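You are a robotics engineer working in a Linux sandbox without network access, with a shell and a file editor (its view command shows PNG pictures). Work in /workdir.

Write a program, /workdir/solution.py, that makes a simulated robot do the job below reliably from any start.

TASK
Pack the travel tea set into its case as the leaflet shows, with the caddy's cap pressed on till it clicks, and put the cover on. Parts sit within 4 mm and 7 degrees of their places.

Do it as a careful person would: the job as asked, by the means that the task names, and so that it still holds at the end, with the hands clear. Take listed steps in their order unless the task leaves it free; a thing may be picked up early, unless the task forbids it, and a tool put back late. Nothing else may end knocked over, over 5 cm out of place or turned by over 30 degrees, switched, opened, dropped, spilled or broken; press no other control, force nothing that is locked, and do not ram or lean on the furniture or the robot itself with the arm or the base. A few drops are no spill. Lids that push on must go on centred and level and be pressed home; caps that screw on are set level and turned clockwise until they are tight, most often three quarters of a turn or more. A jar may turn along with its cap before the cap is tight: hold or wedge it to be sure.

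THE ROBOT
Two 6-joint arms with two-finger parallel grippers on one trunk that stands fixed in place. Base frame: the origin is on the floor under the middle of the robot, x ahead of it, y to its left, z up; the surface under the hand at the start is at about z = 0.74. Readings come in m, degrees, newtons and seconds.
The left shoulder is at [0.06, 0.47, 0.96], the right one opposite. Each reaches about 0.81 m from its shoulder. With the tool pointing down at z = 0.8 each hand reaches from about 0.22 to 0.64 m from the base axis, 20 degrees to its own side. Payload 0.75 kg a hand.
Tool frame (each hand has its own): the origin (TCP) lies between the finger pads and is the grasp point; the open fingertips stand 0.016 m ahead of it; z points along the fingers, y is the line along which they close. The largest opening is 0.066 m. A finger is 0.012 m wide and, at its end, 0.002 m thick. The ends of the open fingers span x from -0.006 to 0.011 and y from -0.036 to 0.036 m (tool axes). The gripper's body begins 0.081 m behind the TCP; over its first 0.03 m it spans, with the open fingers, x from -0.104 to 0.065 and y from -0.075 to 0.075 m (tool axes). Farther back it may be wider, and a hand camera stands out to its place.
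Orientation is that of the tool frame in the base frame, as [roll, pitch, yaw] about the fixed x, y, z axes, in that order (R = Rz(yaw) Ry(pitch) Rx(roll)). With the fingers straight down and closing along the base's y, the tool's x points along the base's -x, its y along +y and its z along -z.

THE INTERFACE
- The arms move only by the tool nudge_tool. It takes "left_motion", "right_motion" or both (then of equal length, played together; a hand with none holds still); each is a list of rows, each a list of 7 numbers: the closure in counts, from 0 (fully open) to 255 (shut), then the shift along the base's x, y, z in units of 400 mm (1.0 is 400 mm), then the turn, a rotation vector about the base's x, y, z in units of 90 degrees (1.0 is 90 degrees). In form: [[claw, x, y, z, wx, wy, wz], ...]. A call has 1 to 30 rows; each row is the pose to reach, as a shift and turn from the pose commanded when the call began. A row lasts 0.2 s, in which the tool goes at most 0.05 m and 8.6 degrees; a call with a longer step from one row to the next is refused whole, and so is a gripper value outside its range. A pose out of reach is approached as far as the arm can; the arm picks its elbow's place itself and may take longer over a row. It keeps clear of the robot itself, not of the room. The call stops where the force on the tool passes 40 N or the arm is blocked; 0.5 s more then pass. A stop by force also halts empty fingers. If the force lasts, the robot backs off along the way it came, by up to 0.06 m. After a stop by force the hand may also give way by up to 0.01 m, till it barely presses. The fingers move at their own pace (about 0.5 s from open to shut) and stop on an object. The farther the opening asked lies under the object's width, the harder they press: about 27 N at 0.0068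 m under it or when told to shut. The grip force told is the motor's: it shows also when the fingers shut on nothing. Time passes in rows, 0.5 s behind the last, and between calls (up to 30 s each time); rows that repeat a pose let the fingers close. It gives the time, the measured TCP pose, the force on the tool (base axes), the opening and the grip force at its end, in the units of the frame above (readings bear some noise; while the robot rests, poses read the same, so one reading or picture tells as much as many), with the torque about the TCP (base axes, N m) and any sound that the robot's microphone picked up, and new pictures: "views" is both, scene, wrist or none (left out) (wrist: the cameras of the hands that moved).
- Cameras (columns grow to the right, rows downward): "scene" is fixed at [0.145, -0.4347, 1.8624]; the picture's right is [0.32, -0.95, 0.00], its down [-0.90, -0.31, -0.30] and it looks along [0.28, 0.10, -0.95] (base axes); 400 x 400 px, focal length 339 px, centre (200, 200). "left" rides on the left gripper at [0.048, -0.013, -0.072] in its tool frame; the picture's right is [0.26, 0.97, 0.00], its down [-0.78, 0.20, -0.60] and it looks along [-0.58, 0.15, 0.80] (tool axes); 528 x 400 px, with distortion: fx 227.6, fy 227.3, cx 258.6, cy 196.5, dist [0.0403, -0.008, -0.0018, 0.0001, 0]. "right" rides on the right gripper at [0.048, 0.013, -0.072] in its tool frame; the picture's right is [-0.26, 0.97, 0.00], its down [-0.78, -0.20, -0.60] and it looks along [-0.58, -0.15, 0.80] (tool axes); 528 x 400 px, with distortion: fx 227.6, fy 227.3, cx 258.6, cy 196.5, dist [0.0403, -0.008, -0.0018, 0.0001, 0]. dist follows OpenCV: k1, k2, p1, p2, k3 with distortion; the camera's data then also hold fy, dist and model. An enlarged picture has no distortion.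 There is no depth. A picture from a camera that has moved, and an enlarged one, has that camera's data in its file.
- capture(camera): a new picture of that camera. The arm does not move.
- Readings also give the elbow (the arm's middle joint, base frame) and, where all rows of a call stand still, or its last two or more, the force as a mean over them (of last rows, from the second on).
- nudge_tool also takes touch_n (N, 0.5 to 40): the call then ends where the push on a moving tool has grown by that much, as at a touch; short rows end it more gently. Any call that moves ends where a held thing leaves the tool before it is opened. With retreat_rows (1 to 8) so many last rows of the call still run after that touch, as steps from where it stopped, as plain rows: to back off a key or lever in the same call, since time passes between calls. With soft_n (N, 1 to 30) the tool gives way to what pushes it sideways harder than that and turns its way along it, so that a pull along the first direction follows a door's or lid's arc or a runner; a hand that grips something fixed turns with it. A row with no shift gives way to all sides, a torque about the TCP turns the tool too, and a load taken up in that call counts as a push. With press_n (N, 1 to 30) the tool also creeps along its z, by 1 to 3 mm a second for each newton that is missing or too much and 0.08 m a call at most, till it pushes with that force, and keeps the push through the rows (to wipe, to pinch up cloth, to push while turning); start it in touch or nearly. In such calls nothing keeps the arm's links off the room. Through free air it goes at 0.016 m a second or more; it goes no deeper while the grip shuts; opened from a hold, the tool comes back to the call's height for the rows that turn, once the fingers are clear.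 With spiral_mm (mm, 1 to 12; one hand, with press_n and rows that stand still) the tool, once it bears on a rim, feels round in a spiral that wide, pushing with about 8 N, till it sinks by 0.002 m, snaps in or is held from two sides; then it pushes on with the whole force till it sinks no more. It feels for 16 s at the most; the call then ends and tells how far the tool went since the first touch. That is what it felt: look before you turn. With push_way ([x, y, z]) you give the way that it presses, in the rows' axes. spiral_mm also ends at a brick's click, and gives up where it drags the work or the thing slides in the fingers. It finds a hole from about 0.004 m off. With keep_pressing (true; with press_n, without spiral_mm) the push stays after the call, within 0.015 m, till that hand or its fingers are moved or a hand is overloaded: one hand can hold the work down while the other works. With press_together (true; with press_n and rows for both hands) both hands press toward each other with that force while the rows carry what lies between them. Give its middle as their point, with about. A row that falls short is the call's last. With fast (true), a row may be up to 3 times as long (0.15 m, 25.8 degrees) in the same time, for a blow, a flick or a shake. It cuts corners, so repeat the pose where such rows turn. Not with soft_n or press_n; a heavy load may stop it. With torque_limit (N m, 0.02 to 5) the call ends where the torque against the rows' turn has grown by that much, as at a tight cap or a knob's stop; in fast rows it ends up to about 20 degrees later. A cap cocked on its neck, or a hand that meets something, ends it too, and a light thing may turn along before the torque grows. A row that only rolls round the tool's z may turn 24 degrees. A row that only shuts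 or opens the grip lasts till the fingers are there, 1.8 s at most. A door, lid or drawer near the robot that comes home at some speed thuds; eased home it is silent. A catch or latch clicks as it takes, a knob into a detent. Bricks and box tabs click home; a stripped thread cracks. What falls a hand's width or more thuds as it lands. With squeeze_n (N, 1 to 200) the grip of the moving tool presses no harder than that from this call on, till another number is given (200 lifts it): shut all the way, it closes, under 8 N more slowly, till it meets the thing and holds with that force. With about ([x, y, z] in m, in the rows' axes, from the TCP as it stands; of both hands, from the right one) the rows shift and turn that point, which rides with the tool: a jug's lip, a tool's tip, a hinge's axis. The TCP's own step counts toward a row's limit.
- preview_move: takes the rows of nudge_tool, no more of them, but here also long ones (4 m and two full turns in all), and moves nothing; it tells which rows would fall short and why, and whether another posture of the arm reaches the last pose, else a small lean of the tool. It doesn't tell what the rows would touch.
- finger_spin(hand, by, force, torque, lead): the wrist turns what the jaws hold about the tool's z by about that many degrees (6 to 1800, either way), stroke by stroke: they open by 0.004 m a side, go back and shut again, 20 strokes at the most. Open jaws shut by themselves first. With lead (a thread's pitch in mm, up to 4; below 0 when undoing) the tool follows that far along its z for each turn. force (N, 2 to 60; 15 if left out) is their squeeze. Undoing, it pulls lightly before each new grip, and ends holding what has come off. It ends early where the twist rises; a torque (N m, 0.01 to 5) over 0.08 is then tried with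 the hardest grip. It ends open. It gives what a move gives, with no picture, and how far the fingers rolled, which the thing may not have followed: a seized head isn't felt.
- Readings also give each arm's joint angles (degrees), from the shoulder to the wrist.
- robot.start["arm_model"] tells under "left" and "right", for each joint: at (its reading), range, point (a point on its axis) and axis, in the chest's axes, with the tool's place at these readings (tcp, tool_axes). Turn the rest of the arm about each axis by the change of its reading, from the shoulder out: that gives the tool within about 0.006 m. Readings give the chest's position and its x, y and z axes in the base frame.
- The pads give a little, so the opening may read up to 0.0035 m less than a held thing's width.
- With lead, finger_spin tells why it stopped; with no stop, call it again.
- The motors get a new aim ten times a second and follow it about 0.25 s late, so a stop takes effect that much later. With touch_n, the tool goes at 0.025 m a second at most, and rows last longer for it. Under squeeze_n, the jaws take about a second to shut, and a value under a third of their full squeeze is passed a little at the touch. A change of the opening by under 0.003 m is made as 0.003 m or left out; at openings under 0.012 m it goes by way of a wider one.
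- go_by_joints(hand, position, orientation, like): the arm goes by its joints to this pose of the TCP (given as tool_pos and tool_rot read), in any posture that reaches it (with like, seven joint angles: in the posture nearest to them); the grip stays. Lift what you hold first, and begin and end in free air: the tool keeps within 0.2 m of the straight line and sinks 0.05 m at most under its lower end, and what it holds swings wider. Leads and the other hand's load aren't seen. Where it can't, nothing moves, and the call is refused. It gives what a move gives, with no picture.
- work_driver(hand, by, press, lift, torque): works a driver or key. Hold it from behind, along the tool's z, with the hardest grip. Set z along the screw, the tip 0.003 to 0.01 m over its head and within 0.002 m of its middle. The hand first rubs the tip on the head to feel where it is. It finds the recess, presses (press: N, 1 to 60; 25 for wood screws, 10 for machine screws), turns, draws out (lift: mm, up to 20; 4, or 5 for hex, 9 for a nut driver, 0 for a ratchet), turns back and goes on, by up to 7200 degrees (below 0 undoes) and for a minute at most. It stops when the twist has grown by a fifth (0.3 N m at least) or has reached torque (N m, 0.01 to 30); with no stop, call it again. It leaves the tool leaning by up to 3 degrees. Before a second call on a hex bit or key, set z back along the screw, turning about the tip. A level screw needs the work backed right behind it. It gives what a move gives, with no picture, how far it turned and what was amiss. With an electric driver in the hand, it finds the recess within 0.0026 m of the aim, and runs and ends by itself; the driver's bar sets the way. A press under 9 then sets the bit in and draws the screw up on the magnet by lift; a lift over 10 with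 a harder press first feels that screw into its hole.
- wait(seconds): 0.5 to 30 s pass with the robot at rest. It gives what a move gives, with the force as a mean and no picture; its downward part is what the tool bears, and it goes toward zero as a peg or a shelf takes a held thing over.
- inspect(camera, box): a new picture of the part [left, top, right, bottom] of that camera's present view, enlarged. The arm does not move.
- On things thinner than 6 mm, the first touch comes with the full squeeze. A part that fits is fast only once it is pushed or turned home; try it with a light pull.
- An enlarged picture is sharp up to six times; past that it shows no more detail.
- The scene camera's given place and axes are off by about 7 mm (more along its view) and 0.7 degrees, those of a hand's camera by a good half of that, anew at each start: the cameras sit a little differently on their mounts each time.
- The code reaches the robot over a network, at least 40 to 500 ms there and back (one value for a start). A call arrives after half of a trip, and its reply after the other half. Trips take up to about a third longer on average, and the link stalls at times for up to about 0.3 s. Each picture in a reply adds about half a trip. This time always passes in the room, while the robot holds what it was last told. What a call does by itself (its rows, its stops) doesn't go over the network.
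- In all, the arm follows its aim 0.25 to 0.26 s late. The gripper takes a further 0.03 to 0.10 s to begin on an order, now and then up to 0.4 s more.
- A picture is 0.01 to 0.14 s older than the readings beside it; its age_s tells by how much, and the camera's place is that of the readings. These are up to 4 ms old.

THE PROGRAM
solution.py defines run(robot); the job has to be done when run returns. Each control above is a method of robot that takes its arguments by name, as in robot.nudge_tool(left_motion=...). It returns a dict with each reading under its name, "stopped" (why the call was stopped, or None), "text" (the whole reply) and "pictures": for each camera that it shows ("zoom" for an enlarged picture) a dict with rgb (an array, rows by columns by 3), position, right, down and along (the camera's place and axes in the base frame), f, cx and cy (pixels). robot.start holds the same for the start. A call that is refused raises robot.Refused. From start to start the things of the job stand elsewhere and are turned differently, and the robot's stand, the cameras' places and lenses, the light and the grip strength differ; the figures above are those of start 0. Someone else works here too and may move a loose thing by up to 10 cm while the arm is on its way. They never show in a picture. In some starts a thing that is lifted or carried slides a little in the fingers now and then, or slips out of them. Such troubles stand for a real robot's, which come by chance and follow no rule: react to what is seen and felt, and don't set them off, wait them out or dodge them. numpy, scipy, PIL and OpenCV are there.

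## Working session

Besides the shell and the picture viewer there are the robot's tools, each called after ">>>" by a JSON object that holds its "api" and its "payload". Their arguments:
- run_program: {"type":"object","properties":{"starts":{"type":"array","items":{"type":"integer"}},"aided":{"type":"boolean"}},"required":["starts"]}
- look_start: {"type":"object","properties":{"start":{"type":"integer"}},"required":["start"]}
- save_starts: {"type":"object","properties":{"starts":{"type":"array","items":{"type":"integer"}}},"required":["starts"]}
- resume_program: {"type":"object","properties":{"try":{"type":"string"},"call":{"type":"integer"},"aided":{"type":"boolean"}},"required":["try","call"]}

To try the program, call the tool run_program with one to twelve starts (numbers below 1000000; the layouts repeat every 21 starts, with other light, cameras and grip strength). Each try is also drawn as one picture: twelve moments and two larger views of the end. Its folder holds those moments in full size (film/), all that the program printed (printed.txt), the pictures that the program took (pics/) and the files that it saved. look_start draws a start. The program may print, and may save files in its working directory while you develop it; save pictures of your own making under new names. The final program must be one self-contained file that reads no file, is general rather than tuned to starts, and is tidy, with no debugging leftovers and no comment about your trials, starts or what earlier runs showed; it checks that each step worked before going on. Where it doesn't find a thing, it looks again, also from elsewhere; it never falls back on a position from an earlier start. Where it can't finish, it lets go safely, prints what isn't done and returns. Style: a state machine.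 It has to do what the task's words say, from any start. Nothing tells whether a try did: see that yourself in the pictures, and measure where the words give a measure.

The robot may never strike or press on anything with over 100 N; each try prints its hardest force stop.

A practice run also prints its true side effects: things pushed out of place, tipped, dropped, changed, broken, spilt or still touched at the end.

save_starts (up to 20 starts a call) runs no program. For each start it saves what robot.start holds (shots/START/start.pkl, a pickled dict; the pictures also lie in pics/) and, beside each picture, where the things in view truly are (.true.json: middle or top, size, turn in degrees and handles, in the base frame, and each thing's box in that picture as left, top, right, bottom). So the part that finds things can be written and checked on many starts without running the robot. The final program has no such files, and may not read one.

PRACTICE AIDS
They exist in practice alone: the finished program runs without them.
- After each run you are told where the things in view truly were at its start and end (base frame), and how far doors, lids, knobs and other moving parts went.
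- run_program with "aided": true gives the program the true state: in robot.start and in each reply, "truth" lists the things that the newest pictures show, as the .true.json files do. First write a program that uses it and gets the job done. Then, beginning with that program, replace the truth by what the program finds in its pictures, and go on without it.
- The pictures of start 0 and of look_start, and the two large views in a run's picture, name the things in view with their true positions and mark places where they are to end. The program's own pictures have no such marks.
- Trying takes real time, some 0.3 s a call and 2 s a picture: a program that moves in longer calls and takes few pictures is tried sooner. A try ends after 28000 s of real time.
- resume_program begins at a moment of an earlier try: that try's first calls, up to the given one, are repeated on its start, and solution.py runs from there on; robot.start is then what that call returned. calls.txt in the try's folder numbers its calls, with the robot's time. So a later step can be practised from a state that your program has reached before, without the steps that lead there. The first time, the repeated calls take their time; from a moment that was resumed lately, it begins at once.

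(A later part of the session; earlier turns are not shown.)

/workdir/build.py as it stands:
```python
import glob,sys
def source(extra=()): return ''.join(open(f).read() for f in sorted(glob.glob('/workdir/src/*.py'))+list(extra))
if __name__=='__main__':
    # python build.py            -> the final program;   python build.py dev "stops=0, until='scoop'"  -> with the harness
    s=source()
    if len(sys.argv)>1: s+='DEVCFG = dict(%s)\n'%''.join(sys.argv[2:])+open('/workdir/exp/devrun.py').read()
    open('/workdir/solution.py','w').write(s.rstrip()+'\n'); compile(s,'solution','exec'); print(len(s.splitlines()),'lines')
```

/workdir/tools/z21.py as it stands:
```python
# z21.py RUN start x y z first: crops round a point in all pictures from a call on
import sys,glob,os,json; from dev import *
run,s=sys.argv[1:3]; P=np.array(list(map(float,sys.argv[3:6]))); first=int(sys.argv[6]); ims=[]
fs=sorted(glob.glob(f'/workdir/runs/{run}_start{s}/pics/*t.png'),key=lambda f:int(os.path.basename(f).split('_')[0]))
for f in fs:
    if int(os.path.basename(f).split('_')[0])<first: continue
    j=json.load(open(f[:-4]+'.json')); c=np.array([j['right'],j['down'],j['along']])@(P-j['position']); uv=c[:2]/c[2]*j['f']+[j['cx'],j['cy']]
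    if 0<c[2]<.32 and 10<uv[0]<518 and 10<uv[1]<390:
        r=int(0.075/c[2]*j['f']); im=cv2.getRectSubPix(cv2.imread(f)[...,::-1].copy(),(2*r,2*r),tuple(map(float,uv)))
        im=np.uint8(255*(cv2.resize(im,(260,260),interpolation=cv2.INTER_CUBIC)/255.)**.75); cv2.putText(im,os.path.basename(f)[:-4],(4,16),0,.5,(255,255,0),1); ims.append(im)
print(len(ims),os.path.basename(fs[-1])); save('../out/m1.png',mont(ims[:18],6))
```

View /workdir/out/m1.png

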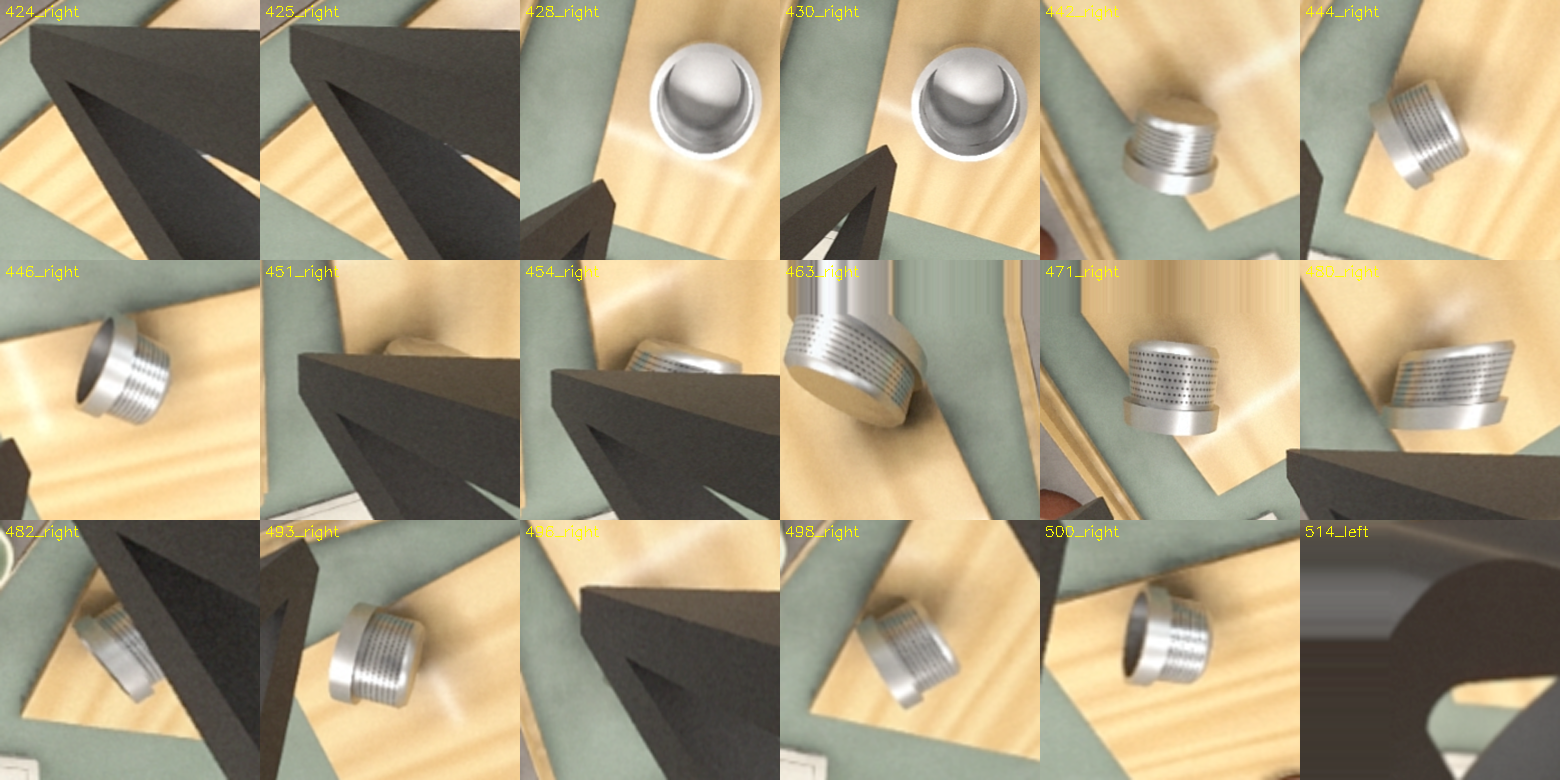

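```bash
cd /workdir/tools && python z21.py 039 368 0.511 0.073 0.773 600; cat ../src/c_view.py
```

```text
17 712_right.png
# ---------------------------------------------------------------- pictures and edge fitting

GAMMA, CLOSE_BY = 2.2, 0.15
LIP_LIGHT = np.float32([0.3, 0.45, 0.75])  # how much red, green and blue tell a lip from what is beside it


def camera_pose(picture):
    u, _, v = np.linalg.svd(np.stack([picture["right"], picture["down"], picture["along"]], 1))
    return pose(u @ v, picture["position"])


def read(image, uv):
    """An image's values at pixel places."""
    if uv.ndim == 2:
        return read(image, uv[None])[0]
    uv = uv.astype(np.float32)
    return cv2.remap(image, uv[..., 0], uv[..., 1], cv2.INTER_LINEAR)


class Shot:
    """A hand camera's picture, with the joint readings and the opening that go with it.
    play is how far the joints were off their readings in this one shot."""

    def __init__(self, arm, picture):
        self.arm, self.fingers, self.play, self.cached = arm, fingers(arm.width), np.zeros(6), (None, None)
        self.q = joints(arm.given_base, camera_pose(picture) @ inv(arm.given_mount))
        self.focal = np.float32([picture["f"], picture["fy"]])
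        self.centre = np.float32([picture["cx"], picture["cy"]]) - 0.5
        self.distortion = np.float32(picture["dist"])
        self.light = cv2.GaussianBlur(picture["rgb"].astype(np.float32) ** GAMMA, (0, 0), 0.7)
        self.colour, self.paints = np.log(self.light ** (1 / GAMMA) + 12) @ TINTS, {}
        self.open = np.zeros(self.light.shape[:2], np.uint8)
        self.open[2:-2, 2:-2] = 255

    @property
    def tool(self):
        q = self.q + self.arm.offset + self.play
        key = q.tobytes() + self.arm.base.tobytes()
        if key != self.cached[0]:
            self.cached = key, chain(self.arm.base, q)[0]
        return self.cached[1]

    @property
    def camera(self):
        return self.tool @ self.arm.mount

    def mask(self, shape, T):
        """Leave out the pixels that a shape hides, and return them."""
        mask = np.zeros_like(self.open)
        for piece in shape.pieces:
            hull = cv2.convexHull(self.pixels(apply(inv(self.camera) @ T, piece.points)).astype(np.float32))
            cv2.fillConvexPoly(mask, np.round(hull).astype(np.int32), 255)
        self.open[cv2.dilate(mask, np.ones((7, 7))) > 0] = 0
        return mask

    def mask_fingers(self):
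        """Leave out the fingers, and take their grey as the colour reference."""
        inside = self.colour[cv2.erode(self.mask(self.fingers, self.tool), np.ones((9, 9))) > 0]
        self.colour -= np.median(inside[inside[:, 0] <= np.percentile(inside[:, 0], 75)], axis=0)

    def painted(self, paints):
        """A picture of how well each pixel fits any of some paints (0 to 255)."""
        for name in set(paints) - set(self.paints):
            off = np.square((self.colour - PAINTS[name][:3]) / PAINTS[name][3:]) @ np.float32([1, 1, 1]) / 7
            self.paints[name] = (255 / (1 + off * off * off)).astype(np.uint8)
        return functools.reduce(np.maximum, (self.paints[name] for name in paints))

    def pixels(self, P):
        """Pixel places of points given in the camera's frame."""
        depth = np.maximum(P[..., 2], MM)
        x, y = np.clip(P[..., 0] / depth, -9, 9), np.clip(P[..., 1] / depth, -9, 9)
        k1, k2, p1, p2, k3 = self.distortion
        r = np.minimum(x * x + y * y, 3.0)
        gain = 1 + r * (k1 + r * (k2 + r * k3)) + 2 * p1 * y + 2 * p2 * x
        return np.stack([x * gain + p2 * r, y * gain + p1 * r], -1) * self.focal + self.centre

    def shows(self, points):
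        """Which points of the room lie in the open part of the picture."""
        uv = self.pixels(apply(inv(self.camera), points)).round().astype(int)
        return self.open[np.clip(uv[..., 1], 0, len(self.open) - 1), np.clip(uv[..., 0], 0, len(self.open[0]) - 1)] > 0

    def samples(self, shape, T, others):
        """A shape's visible drawn edges, and its silhouettes where they keep clear of those."""
        camera, fallen = self.camera, lean(T) > 35 * DEG
        seen, eye = inv(camera) @ T, apply(inv(T), camera[:3, 3])
        parts = [lip(shape.fine, eye) if fallen or norm(eye - shape.middle) < CLOSE_BY else shape.edges]
        for piece, count, low, high in shape.outlines:
            P, tangents = piece.outline(eye, count)
            parts.append(np.c_[P, tangents, np.zeros(count)][fallen | (P[:, 2] > low * MM) & (P[:, 2] < high * MM)])
        rows = np.concatenate(parts)
        some = np.flatnonzero(self.shows(apply(T, rows[:, :3])))
        some = some[~hidden(camera[:3, 3], apply(T, rows[some, :3]), [Body("", shape.walls, T)], -0.6 * MM)]
        P, drawn = apply(seen, rows[some, :3]), some < len(parts[0])
        uv = self.pixels(P)
        apart = norm(uv[:, None] - uv[drawn], axis=2).min(1, initial=np.inf)
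        rows = rows[some[drawn | (apart > 3 + 0.4 / np.maximum(P[:, 2], 0.05))]]
        return rows[~hidden(camera[:3, 3], apply(T, rows[:, :3]), others, 1.5 * MM)]

    def edges(self, shape, T, others):
        """A shape's visible edge samples: pixel, normal, band half width, and slope by pose."""
        inside = [Body(body.name, body.shape, T @ body.T) for body in shape.contents]
        rows = self.samples(shape, T, [*others, *inside])
        for body, placed in zip(shape.contents, inside):
            own = self.samples(body.shape, placed.T, [*others, Body("", shape, T), *(set(inside) - {placed})])
            rows = np.r_[rows, np.c_[apply(body.T, own[:, :3]), own[:, 3:6] @ body.T[:3, :3].T, own[:, 6]]]
        T = inv(self.camera) @ T
        P = apply(T, rows[:, :3])
        uv = self.pixels(P)
        tangent = unit(self.pixels(P + 1e-4 * rows[:, 3:6] @ T[:3, :3].T) - uv)
        normal = np.stack([tangent[:, 1], -tangent[:, 0]], 1)
        slope = np.stack([((self.pixels(P + 1e-5 * T[:3, k]) - uv) * normal).sum(1) / 1e-5 for k in range(3)], 1)
        return uv, normal, rows[:, 6] * norm(slope, axis=1), np.c_[slope, np.cross(rows[:, :3], slope)]

    def response(self, uv, normal, band, offsets):
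        """How much like an edge, or like a bright band, the picture is along each normal."""
        tangent = normal[:, None, ::-1] * [-1, 1]
        at = uv[:, None] + offsets[:, None] * normal[:, None]

        def colours(by):
            there = at + by[:, None, None] * normal[:, None]
            return sum(read(self.light, there + k * tangent) for k in (-1, 0, 1)) / 3

        reach = np.where(band > 0, band * 1.3 + 1.2, 1.0)
        before, after = colours(-reach), colours(reach)
        level = GAMMA * ((before + after).mean(1, keepdims=True) / 2 + 16 ** GAMMA)
        strength = norm((after - before) / level, axis=2)
        strength[(band[:, None] < 0) & ((after - before).sum(2) > 0)] *= 0.2
        if (band > 0).any():
            middle = (colours(-0.4 * band) + colours(0.4 * band)) / 2
            rise, fall = (np.maximum((middle - side) / level @ LIP_LIGHT, 0) for side in (before, after))
            strength = np.where(band[:, None] > 0, np.minimum(rise, fall) + 0.3 * np.sqrt(rise * fall), strength)
        sides = reach[:, None, None] * normal[:, None]
        return strength * (read(self.open, at - sides) > 250) * (read(self.open, at + sides) > 250)


def hidden(eye, P, bodies, margin):
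    """Which points lie behind any of the bodies, grown by a margin, as seen from an eye."""
    result = np.zeros(len(P), bool)
    far = norm(P - eye, axis=1)
    rays = (P - eye) / far[:, None]
    for body in bodies:
        middle = body.middle - eye
        nearest = rays @ middle
        half = np.sqrt(np.maximum((body.shape.size + 3 * MM) ** 2 - (middle @ middle - nearest ** 2), 0))
        end = np.minimum(nearest + half, far - (MM if margin < 0 else 5 * MM))
        some = np.flatnonzero((half > 0) & (end > nearest - half) & ~result)
        if len(some):
            at = end[some, None] - np.linspace(0, 1, 16) ** 1.7 * (end - nearest + half)[some, None]
            result[some] = body.gap(eye + rays[some, None] * at[..., None]).min(1) < margin
    return result


class Fit:
    """A shape's pose from the edges in some shots, searched within sigma of a start pose.

    sigma is in the shape's own axes, or in those of a pivot. information is the weight of the
    result and support the share of edges that agree with it.
    """

    DRAWS = np.random.default_rng(0).normal(size=(600, 6)) * np.linspace(0, 1.3, 600)[:, None] ** 0.5

    def __init__(self, shots, shape, start, sigma, others=(), pivot=None):
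        self.T, self.information, self.support, self.count = start, np.zeros((6, 6)), 0.0, 0
        self.root = frame_twists(start if pivot is None else pivot, start) * sigma
        for search in (2.2, 0.7, 0.0, 0.0):
            seen = [(shot, shot.edges(shape, self.T, others)) for shot in shots]
            seen = [(shot, edges) for shot, edges in seen if len(edges[0]) > 7]
            self.count = sum(len(edges[0]) for _, edges in seen)
            if self.count < 12:
                self.support = 0.0
                return
            J = np.concatenate([edges[3] for _, edges in seen])
            width = np.clip(search * np.percentile(norm(J @ self.root, axis=1), 80), 3.0, 30.0)
            offsets = np.arange(-np.ceil(width) - 1, np.ceil(width) + 1.1, 0.5)
            strength = np.concatenate([shot.response(*edges[:3], offsets) for shot, edges in seen]).astype(np.float32)
            starts = self._search(strength, offsets, J, self.root * search / 2.2) if width > 3.0 else []
            results = self._refine(strength, offsets, J, log6(inv(start) @ self.T), [np.zeros(6), *starts])
            _, x, self.information, self.support = max(results, key=lambda result: result[0])
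            self.T = self.T @ exp6(x)

    @property
    def merit(self):
        """The support, marked down where it rests on few samples."""
        return self.support * self.count / (self.count + 12)

    def _search(self, strength, offsets, J, root):
        """A few small pose changes that lay many samples on edges, by random search."""
        slopes, every, centres = 2 * (J @ root).T, np.arange(len(J)), np.zeros((1, 6))
        for scale in (1.0, 0.45, 0.2):
            merit = cv2.GaussianBlur(strength / (strength + 0.15), (0, 1), sigmaX=max(1.0, 0.33 * offsets[-1] * scale))
            trials = np.resize(centres, self.DRAWS.shape) + scale * self.DRAWS
            moves = trials @ slopes
            index = np.clip(np.round(moves - 2 * offsets[0]).astype(int), 0, len(offsets) - 1)
            score, chosen = merit[every, index].mean(1) - 0.001 * (trials ** 2).sum(1), []
            for _ in range(5):
                chosen.append(score.argmax())
                score[np.abs(moves - moves[chosen[-1]]).mean(1) < 0.3 * offsets[-1] * scale ** 0.5] = -np.inf
            centres = trials[chosen]
        return centres @ root.T

    def _refine(self, strength, offsets, J, strayed, starts):
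        """Robust least squares on the nearest strong edge of each sample. For each start it gives
        the result's merit, the pose change, its information and its support."""
        a, b, c = strength[:, :-2], strength[:, 1:-1], strength[:, 2:]
        peak = np.where((b >= a) & (b > c) & (b > 0.04) & (a > 0) & (c > 0), b / (b + 0.15), 0.0)
        place = offsets[1:-1] + 0.25 * np.clip((a - c) / np.minimum(a - 2 * b + c, -1e-6), -1, 1)
        stiffness, every = inv(self.root @ self.root.T), np.arange(len(J))
        blur = np.hypot(0.9, 0.3 * MM * norm(J[:, :3], axis=1))[:, None]
        place, J = place / blur, J / blur
        for x in starts:
            for tolerance in np.geomspace(max(1.5, offsets[-1] / 8), 1.2, 5):
                miss = place - (J @ x)[:, None]
                best = (peak ** 2 * np.exp(-0.5 * (miss / (1.5 * tolerance)) ** 2)).argmax(1)
                miss, found = miss[every, best], peak[every, best]
                weight = min(1.0, 60 / len(J)) / 0.5 ** 2 * found / (1 + (miss / tolerance) ** 2) ** 2
                information = J.T @ (J * weight[:, None])
                x = x + np.linalg.solve(information + stiffness, J.T @ (weight * miss) - stiffness @ (strayed + x))
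            support = float(np.mean(np.minimum(found / 0.4, 1) * np.exp(-0.5 * miss ** 2)))
            yield support - 0.002 * (strayed + x) @ stiffness @ (strayed + x), x, information, support


def agreement(shots, patch, poses, others, unseen):
    """For each pose, the share of a patch's visible points that show its paint, or unseen if none shows."""
    points, normals, paints, poses = np.float32(patch[0]), np.float32(patch[1]), patch[2], np.float32(poses)
    P, N = apply(poses, points), normals @ np.swapaxes(poses[:, :3, :3], 1, 2)
    middles, size = P.mean(1), norm(points - points.mean(0), axis=1).max()
    agreed, seen = np.zeros((2, len(poses)))
    for shot in shots:
        camera = shot.camera.astype(np.float32)
        C = (middles - camera[:3, 3]) @ camera[:3, :3]
        some = np.flatnonzero((np.abs(C[:, :2]) < C[:, 2:] * [1.2, 0.9] + 1.5 * size).all(1))
        if len(some):
            rays = P[some] - camera[:3, 3]
            far = np.einsum("ijk,ijk->ij", rays, rays)
            facing = -np.einsum("ijk,ijk->ij", rays, N[some]) / np.sqrt(far)
            uv = shot.pixels((rays.reshape(-1, 3) @ camera[:3, :3]).reshape(rays.shape))
            weight = (read(shot.open, uv) > 250) * np.clip(3 * facing - 0.3, 0, 1) / (0.3 + far / 0.09)
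            if others and weight.any():
                weight[weight > 0] *= ~hidden(camera[:3, 3], P[some][weight > 0], others, 1.5 * MM)
            agreed[some] += (weight * read(shot.painted(paints), uv)).mean(1) / 255
            seen[some] += weight.mean(1)
    return (agreed + 0.08 * unseen) / (seen + 0.08)


def likeness(shots, patches, poses, others=()):
    """For each pose, how well the colours in the shots agree with some patches (0 to 1).
    Of many poses, only the better ones are tried on the later patches."""
    score, left = np.ones(len(poses)), np.arange(len(poses))
    for later, patch in enumerate(patches):
        left = left[np.argsort(-score[left])[:max(300, len(left) // 5)]] if later else left
        for chunk in np.array_split(left, len(left) // 8000 + 1):
            score[chunk] *= agreement(shots, patch, poses[chunk], others, 0.45 if later else 0.25) + 0.05
    result = np.zeros(len(poses))
    result[left] = score[left] ** (1 / len(patches)) - 0.05
    return result
```

View /workdir/out/m1.png

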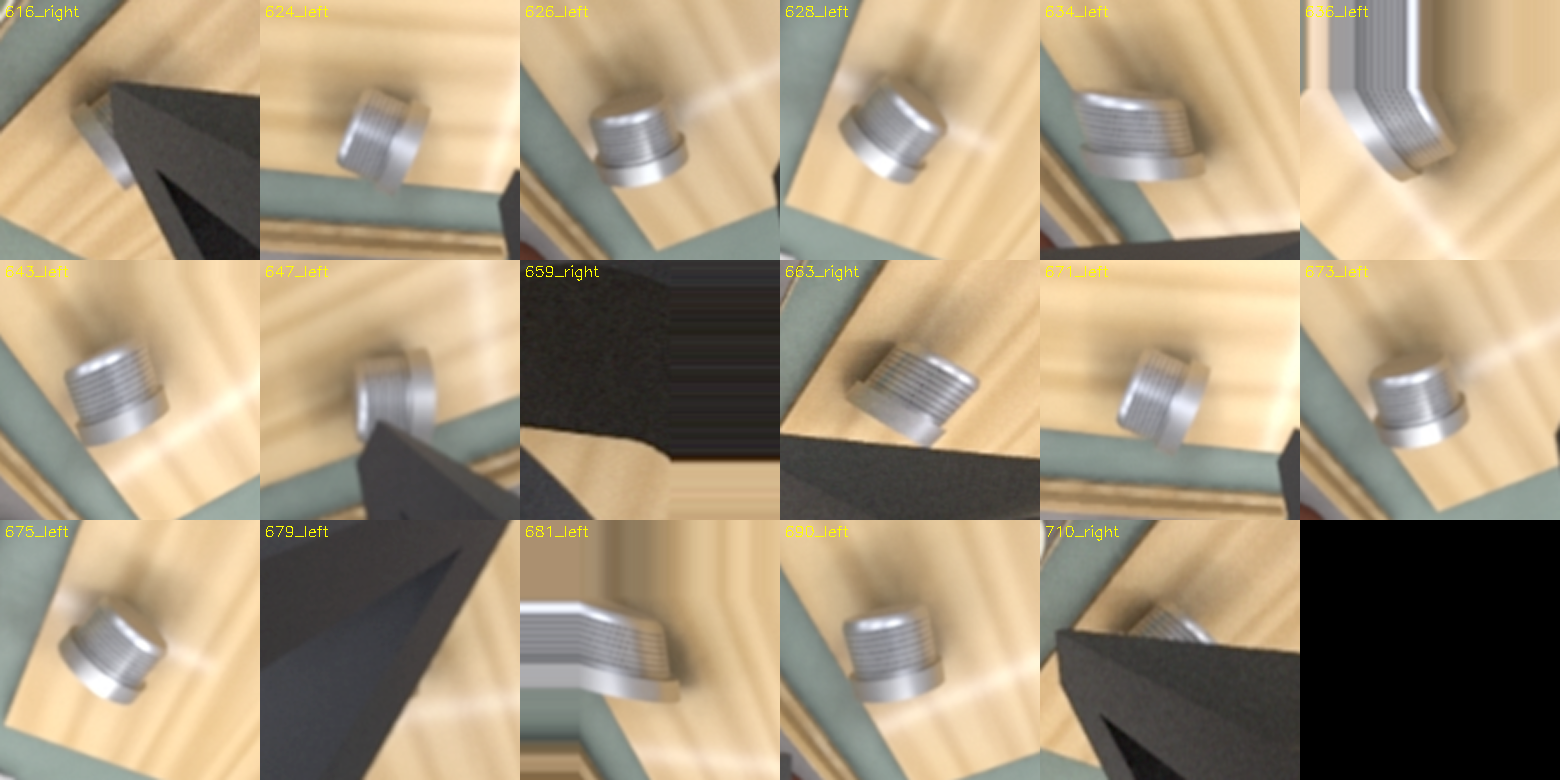

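```bash
cd /workdir && cat runs/03[2-489]_*/printed.txt | grep -E "slid|slipped" | sort | uniq -c | sort -k3; echo; grep -H -B2 "slipped" runs/03[2-489]_*/printed.txt | cut -c1-170; echo; grep -l "left the tool" runs/02[4-8]_*/trace.txt | while read f; do echo $f; grep -A3 "left the tool" $f | cut -c1-120 | head -8; done
```

```text
      4 The black cup has slid in the fingers.
      4 The blue cup has slid in the fingers.
      3 The caddy has slid in the fingers.
      1 The caddy has slipped out of the fingers.
      3 The cap has slid in the fingers.
      4 The cap has slipped out of the fingers.
      7 The cover has slid in the fingers.
      2 The green cup has slid in the fingers.
      3 The infuser has slid in the fingers.
      3 The infuser has slipped out of the fingers.
      7 The lid has slid in the fingers.
      5 The pitcher has slid in the fingers.
      1 The pitcher has slipped out of the fingers.
     11 The pot has slid in the fingers.
      3 The pot has slipped out of the fingers.
      9 The scoop has slid in the fingers.
      8 The white cup has slid in the fingers.
      1 The white cup has slipped out of the fingers.

runs/032_start316/printed.txt-Held up: stopped in row 6 (right hand): the held thing left the tool; the commanded pose is now the measured one
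runs/032_start316/printed.txt:The white cup has slipped out of the fingers.
--
runs/033_start325/printed.txt-The blue cup has slid in the fingers.
runs/033_start325/printed.txt-Held up: stopped in row 11 (left hand): the held thing left the tool; the commanded pose is now the measured one
runs/033_start325/printed.txt:The pitcher has slipped out of the fingers.
--
runs/033_start328/printed.txt-The green cup has slid in the fingers.
runs/033_start328/printed.txt-Held up: stopped in row 9 (right hand): the held thing left the tool; the commanded pose is now the measured one
runs/033_start328/printed.txt:The caddy has slipped out of the fingers.
runs/033_start328/printed.txt-Held up: stopped in row 6 (left hand): the held thing left the tool; the commanded pose is now the measured one
runs/033_start328/printed.txt:The pot has slipped out of the fingers.
--
runs/033_start332/printed.txt-The scoop has slid in the fingers.
runs/033_start332/printed.txt-Held up: stopped in row 10 (left hand): the held thing left the tool; the commanded pose is now the measured one
runs/033_start332/printed.txt:The pot has slipped out of the fingers.
--
runs/034_start336/printed.txt-The scoop has slid in the fingers.
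runs/034_start336/printed.txt-Held up: stopped in row 8 (right hand): the held thing left the tool; the commanded pose is now the measured one
runs/034_start336/printed.txt:The cap has slipped out of the fingers.
runs/034_start336/printed.txt-Held up: stopped in row 6 (right hand): the held thing left the tool; the commanded pose is now the measured one
runs/034_start336/printed.txt:The cap has slipped out of the fingers.
runs/034_start336/printed.txt-Held up: stopped in row 11 (right hand): the held thing left the tool; the commanded pose is now the measured one
runs/034_start336/printed.txt:The cap has slipped out of the fingers.
runs/034_start336/printed.txt-Held up: stopped in row 6 (right hand): the held thing left the tool; the commanded pose is now the measured one
runs/034_start336/printed.txt:The cap has slipped out of the fingers.
--
runs/034_start341/printed.txt-Held up: stopped in row 5 (left hand): the held thing left the tool; the commanded pose is now the measured one
runs/034_start341/printed.txt:The pot has slipped out of the fingers.
--
runs/039_start357/printed.txt-Held up: stopped in row 6 (right hand): the held thing left the tool; the commanded pose is now the measured one
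runs/039_start357/printed.txt:The infuser has slipped out of the fingers.
--
runs/039_start359/printed.txt-The pot has slid in the fingers.
runs/039_start359/printed.txt-Held up: stopped in row 9 (right hand): the held thing left the tool; the commanded pose is now the measured one
runs/039_start359/printed.txt:The infuser has slipped out of the fingers.
--
runs/039_start368/printed.txt-The pot has slid in the fingers.
runs/039_start368/printed.txt-Held up: stopped in row 10 (right hand): the held thing left the tool; the commanded pose is now the measured one
runs/039_start368/printed.txt:The infuser has slipped out of the fingers.

runs/024_start42/trace.txt
   TEXT 216 stopped in row 11 (left hand): the held thing left the tool; the commanded pose is now the measured one
   BLOCKED 216 ('stopped in row 11 (left hand): the held thing left the tool; the commanded pos ['step', 'carry', 'trave
216 recover pitcher w=0.0 f=[-0.1  1.1 -1.1]
217 search pitcher w=0.0 f=[-1.1  1.  -0.5]
   look 220: 3 seen LOST {'pitcher'}  
runs/024_start6/trace.txt
   TEXT 584 stopped in row 5 (right hand): the held thing left the tool; the commanded pose is now the measured one
   BLOCKED 584 ('stopped in row 5 (right hand): the held thing left the tool; the commanded pos ['step', 'carry', 'lift'
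584 recover cover w=0.0 f=[-5.1  0.8 -1.5]
585 search cover w=0.0 f=[-3.8 -0.3 -0.5]
   look 588: 0 seen LOST {'cover'}  
runs/025_start55/trace.txt
   TEXT 306 stopped in row 11 (left hand): the held thing left the tool; the commanded pose is now the measured one
   BLOCKED 306 ('stopped in row 11 (left hand): the held thing left the tool; the commanded pos ['step', 'carry', 'lift'
306 recover caddy w=0.0 f=[-16.   13.1  -1.3]
307 search caddy w=0.0 f=[-16.2  12.2  -1.2]
   look 310: 4 seen LOST {'caddy'}  
runs/027_start13/trace.txt
   TEXT 170 stopped in row 9 (right hand): the held thing left the tool; the commanded pose is now the measured one
   BLOCKED 170 ('stopped in row 9 (right hand): the held thing left the tool; the commanded pos ['carry', 'carry', 'lift
170 recover caddy w=0.0 f=[6.3 9.2 1.8]
171 search caddy w=0.0 f=[-3.2 -7.6 -1.3]
   look 176: 2 seen LOST {'caddy'}  
runs/027_start8/trace.txt
   TEXT 276 stopped in row 6 (right hand): the held thing left the tool; the commanded pose is now the measured one
   BLOCKED 276 ('stopped in row 6 (right hand): the held thing left the tool; the commanded pos ['carry', 'carry', 'lift
276 recover caddy w=0.0 f=[-1.2 -0.8 -0.1]
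278 search caddy w=0.0 f=[-0.3  0.5 -5.9]
   look 283: 4 seen LOST {'caddy'}  
runs/028_start211/trace.txt
   TEXT 366 stopped in row 7 (right hand): the held thing left the tool; the commanded pose is now the measured one
   BLOCKED 366 ('stopped in row 7 (right hand): the held thing left the tool; the commanded pos ['carry', 'carry', 'trav
366 recover caddy w=0.0 f=[2.5 2.9 0.8]
367 search caddy w=0.0 f=[2.3 2.5 0.4]
   look 370: 1 seen LOST {'caddy'}  
```

```bash
cd /workdir && python build.py dev 'steps=[["pot"],["infuser"]], drop=["infuser"], modes=["lift","lift","lift","way"], tilt=(35,60), cpu=900, wall=1700, blocked=6, stops=3'
```

```text
2198 lines
```

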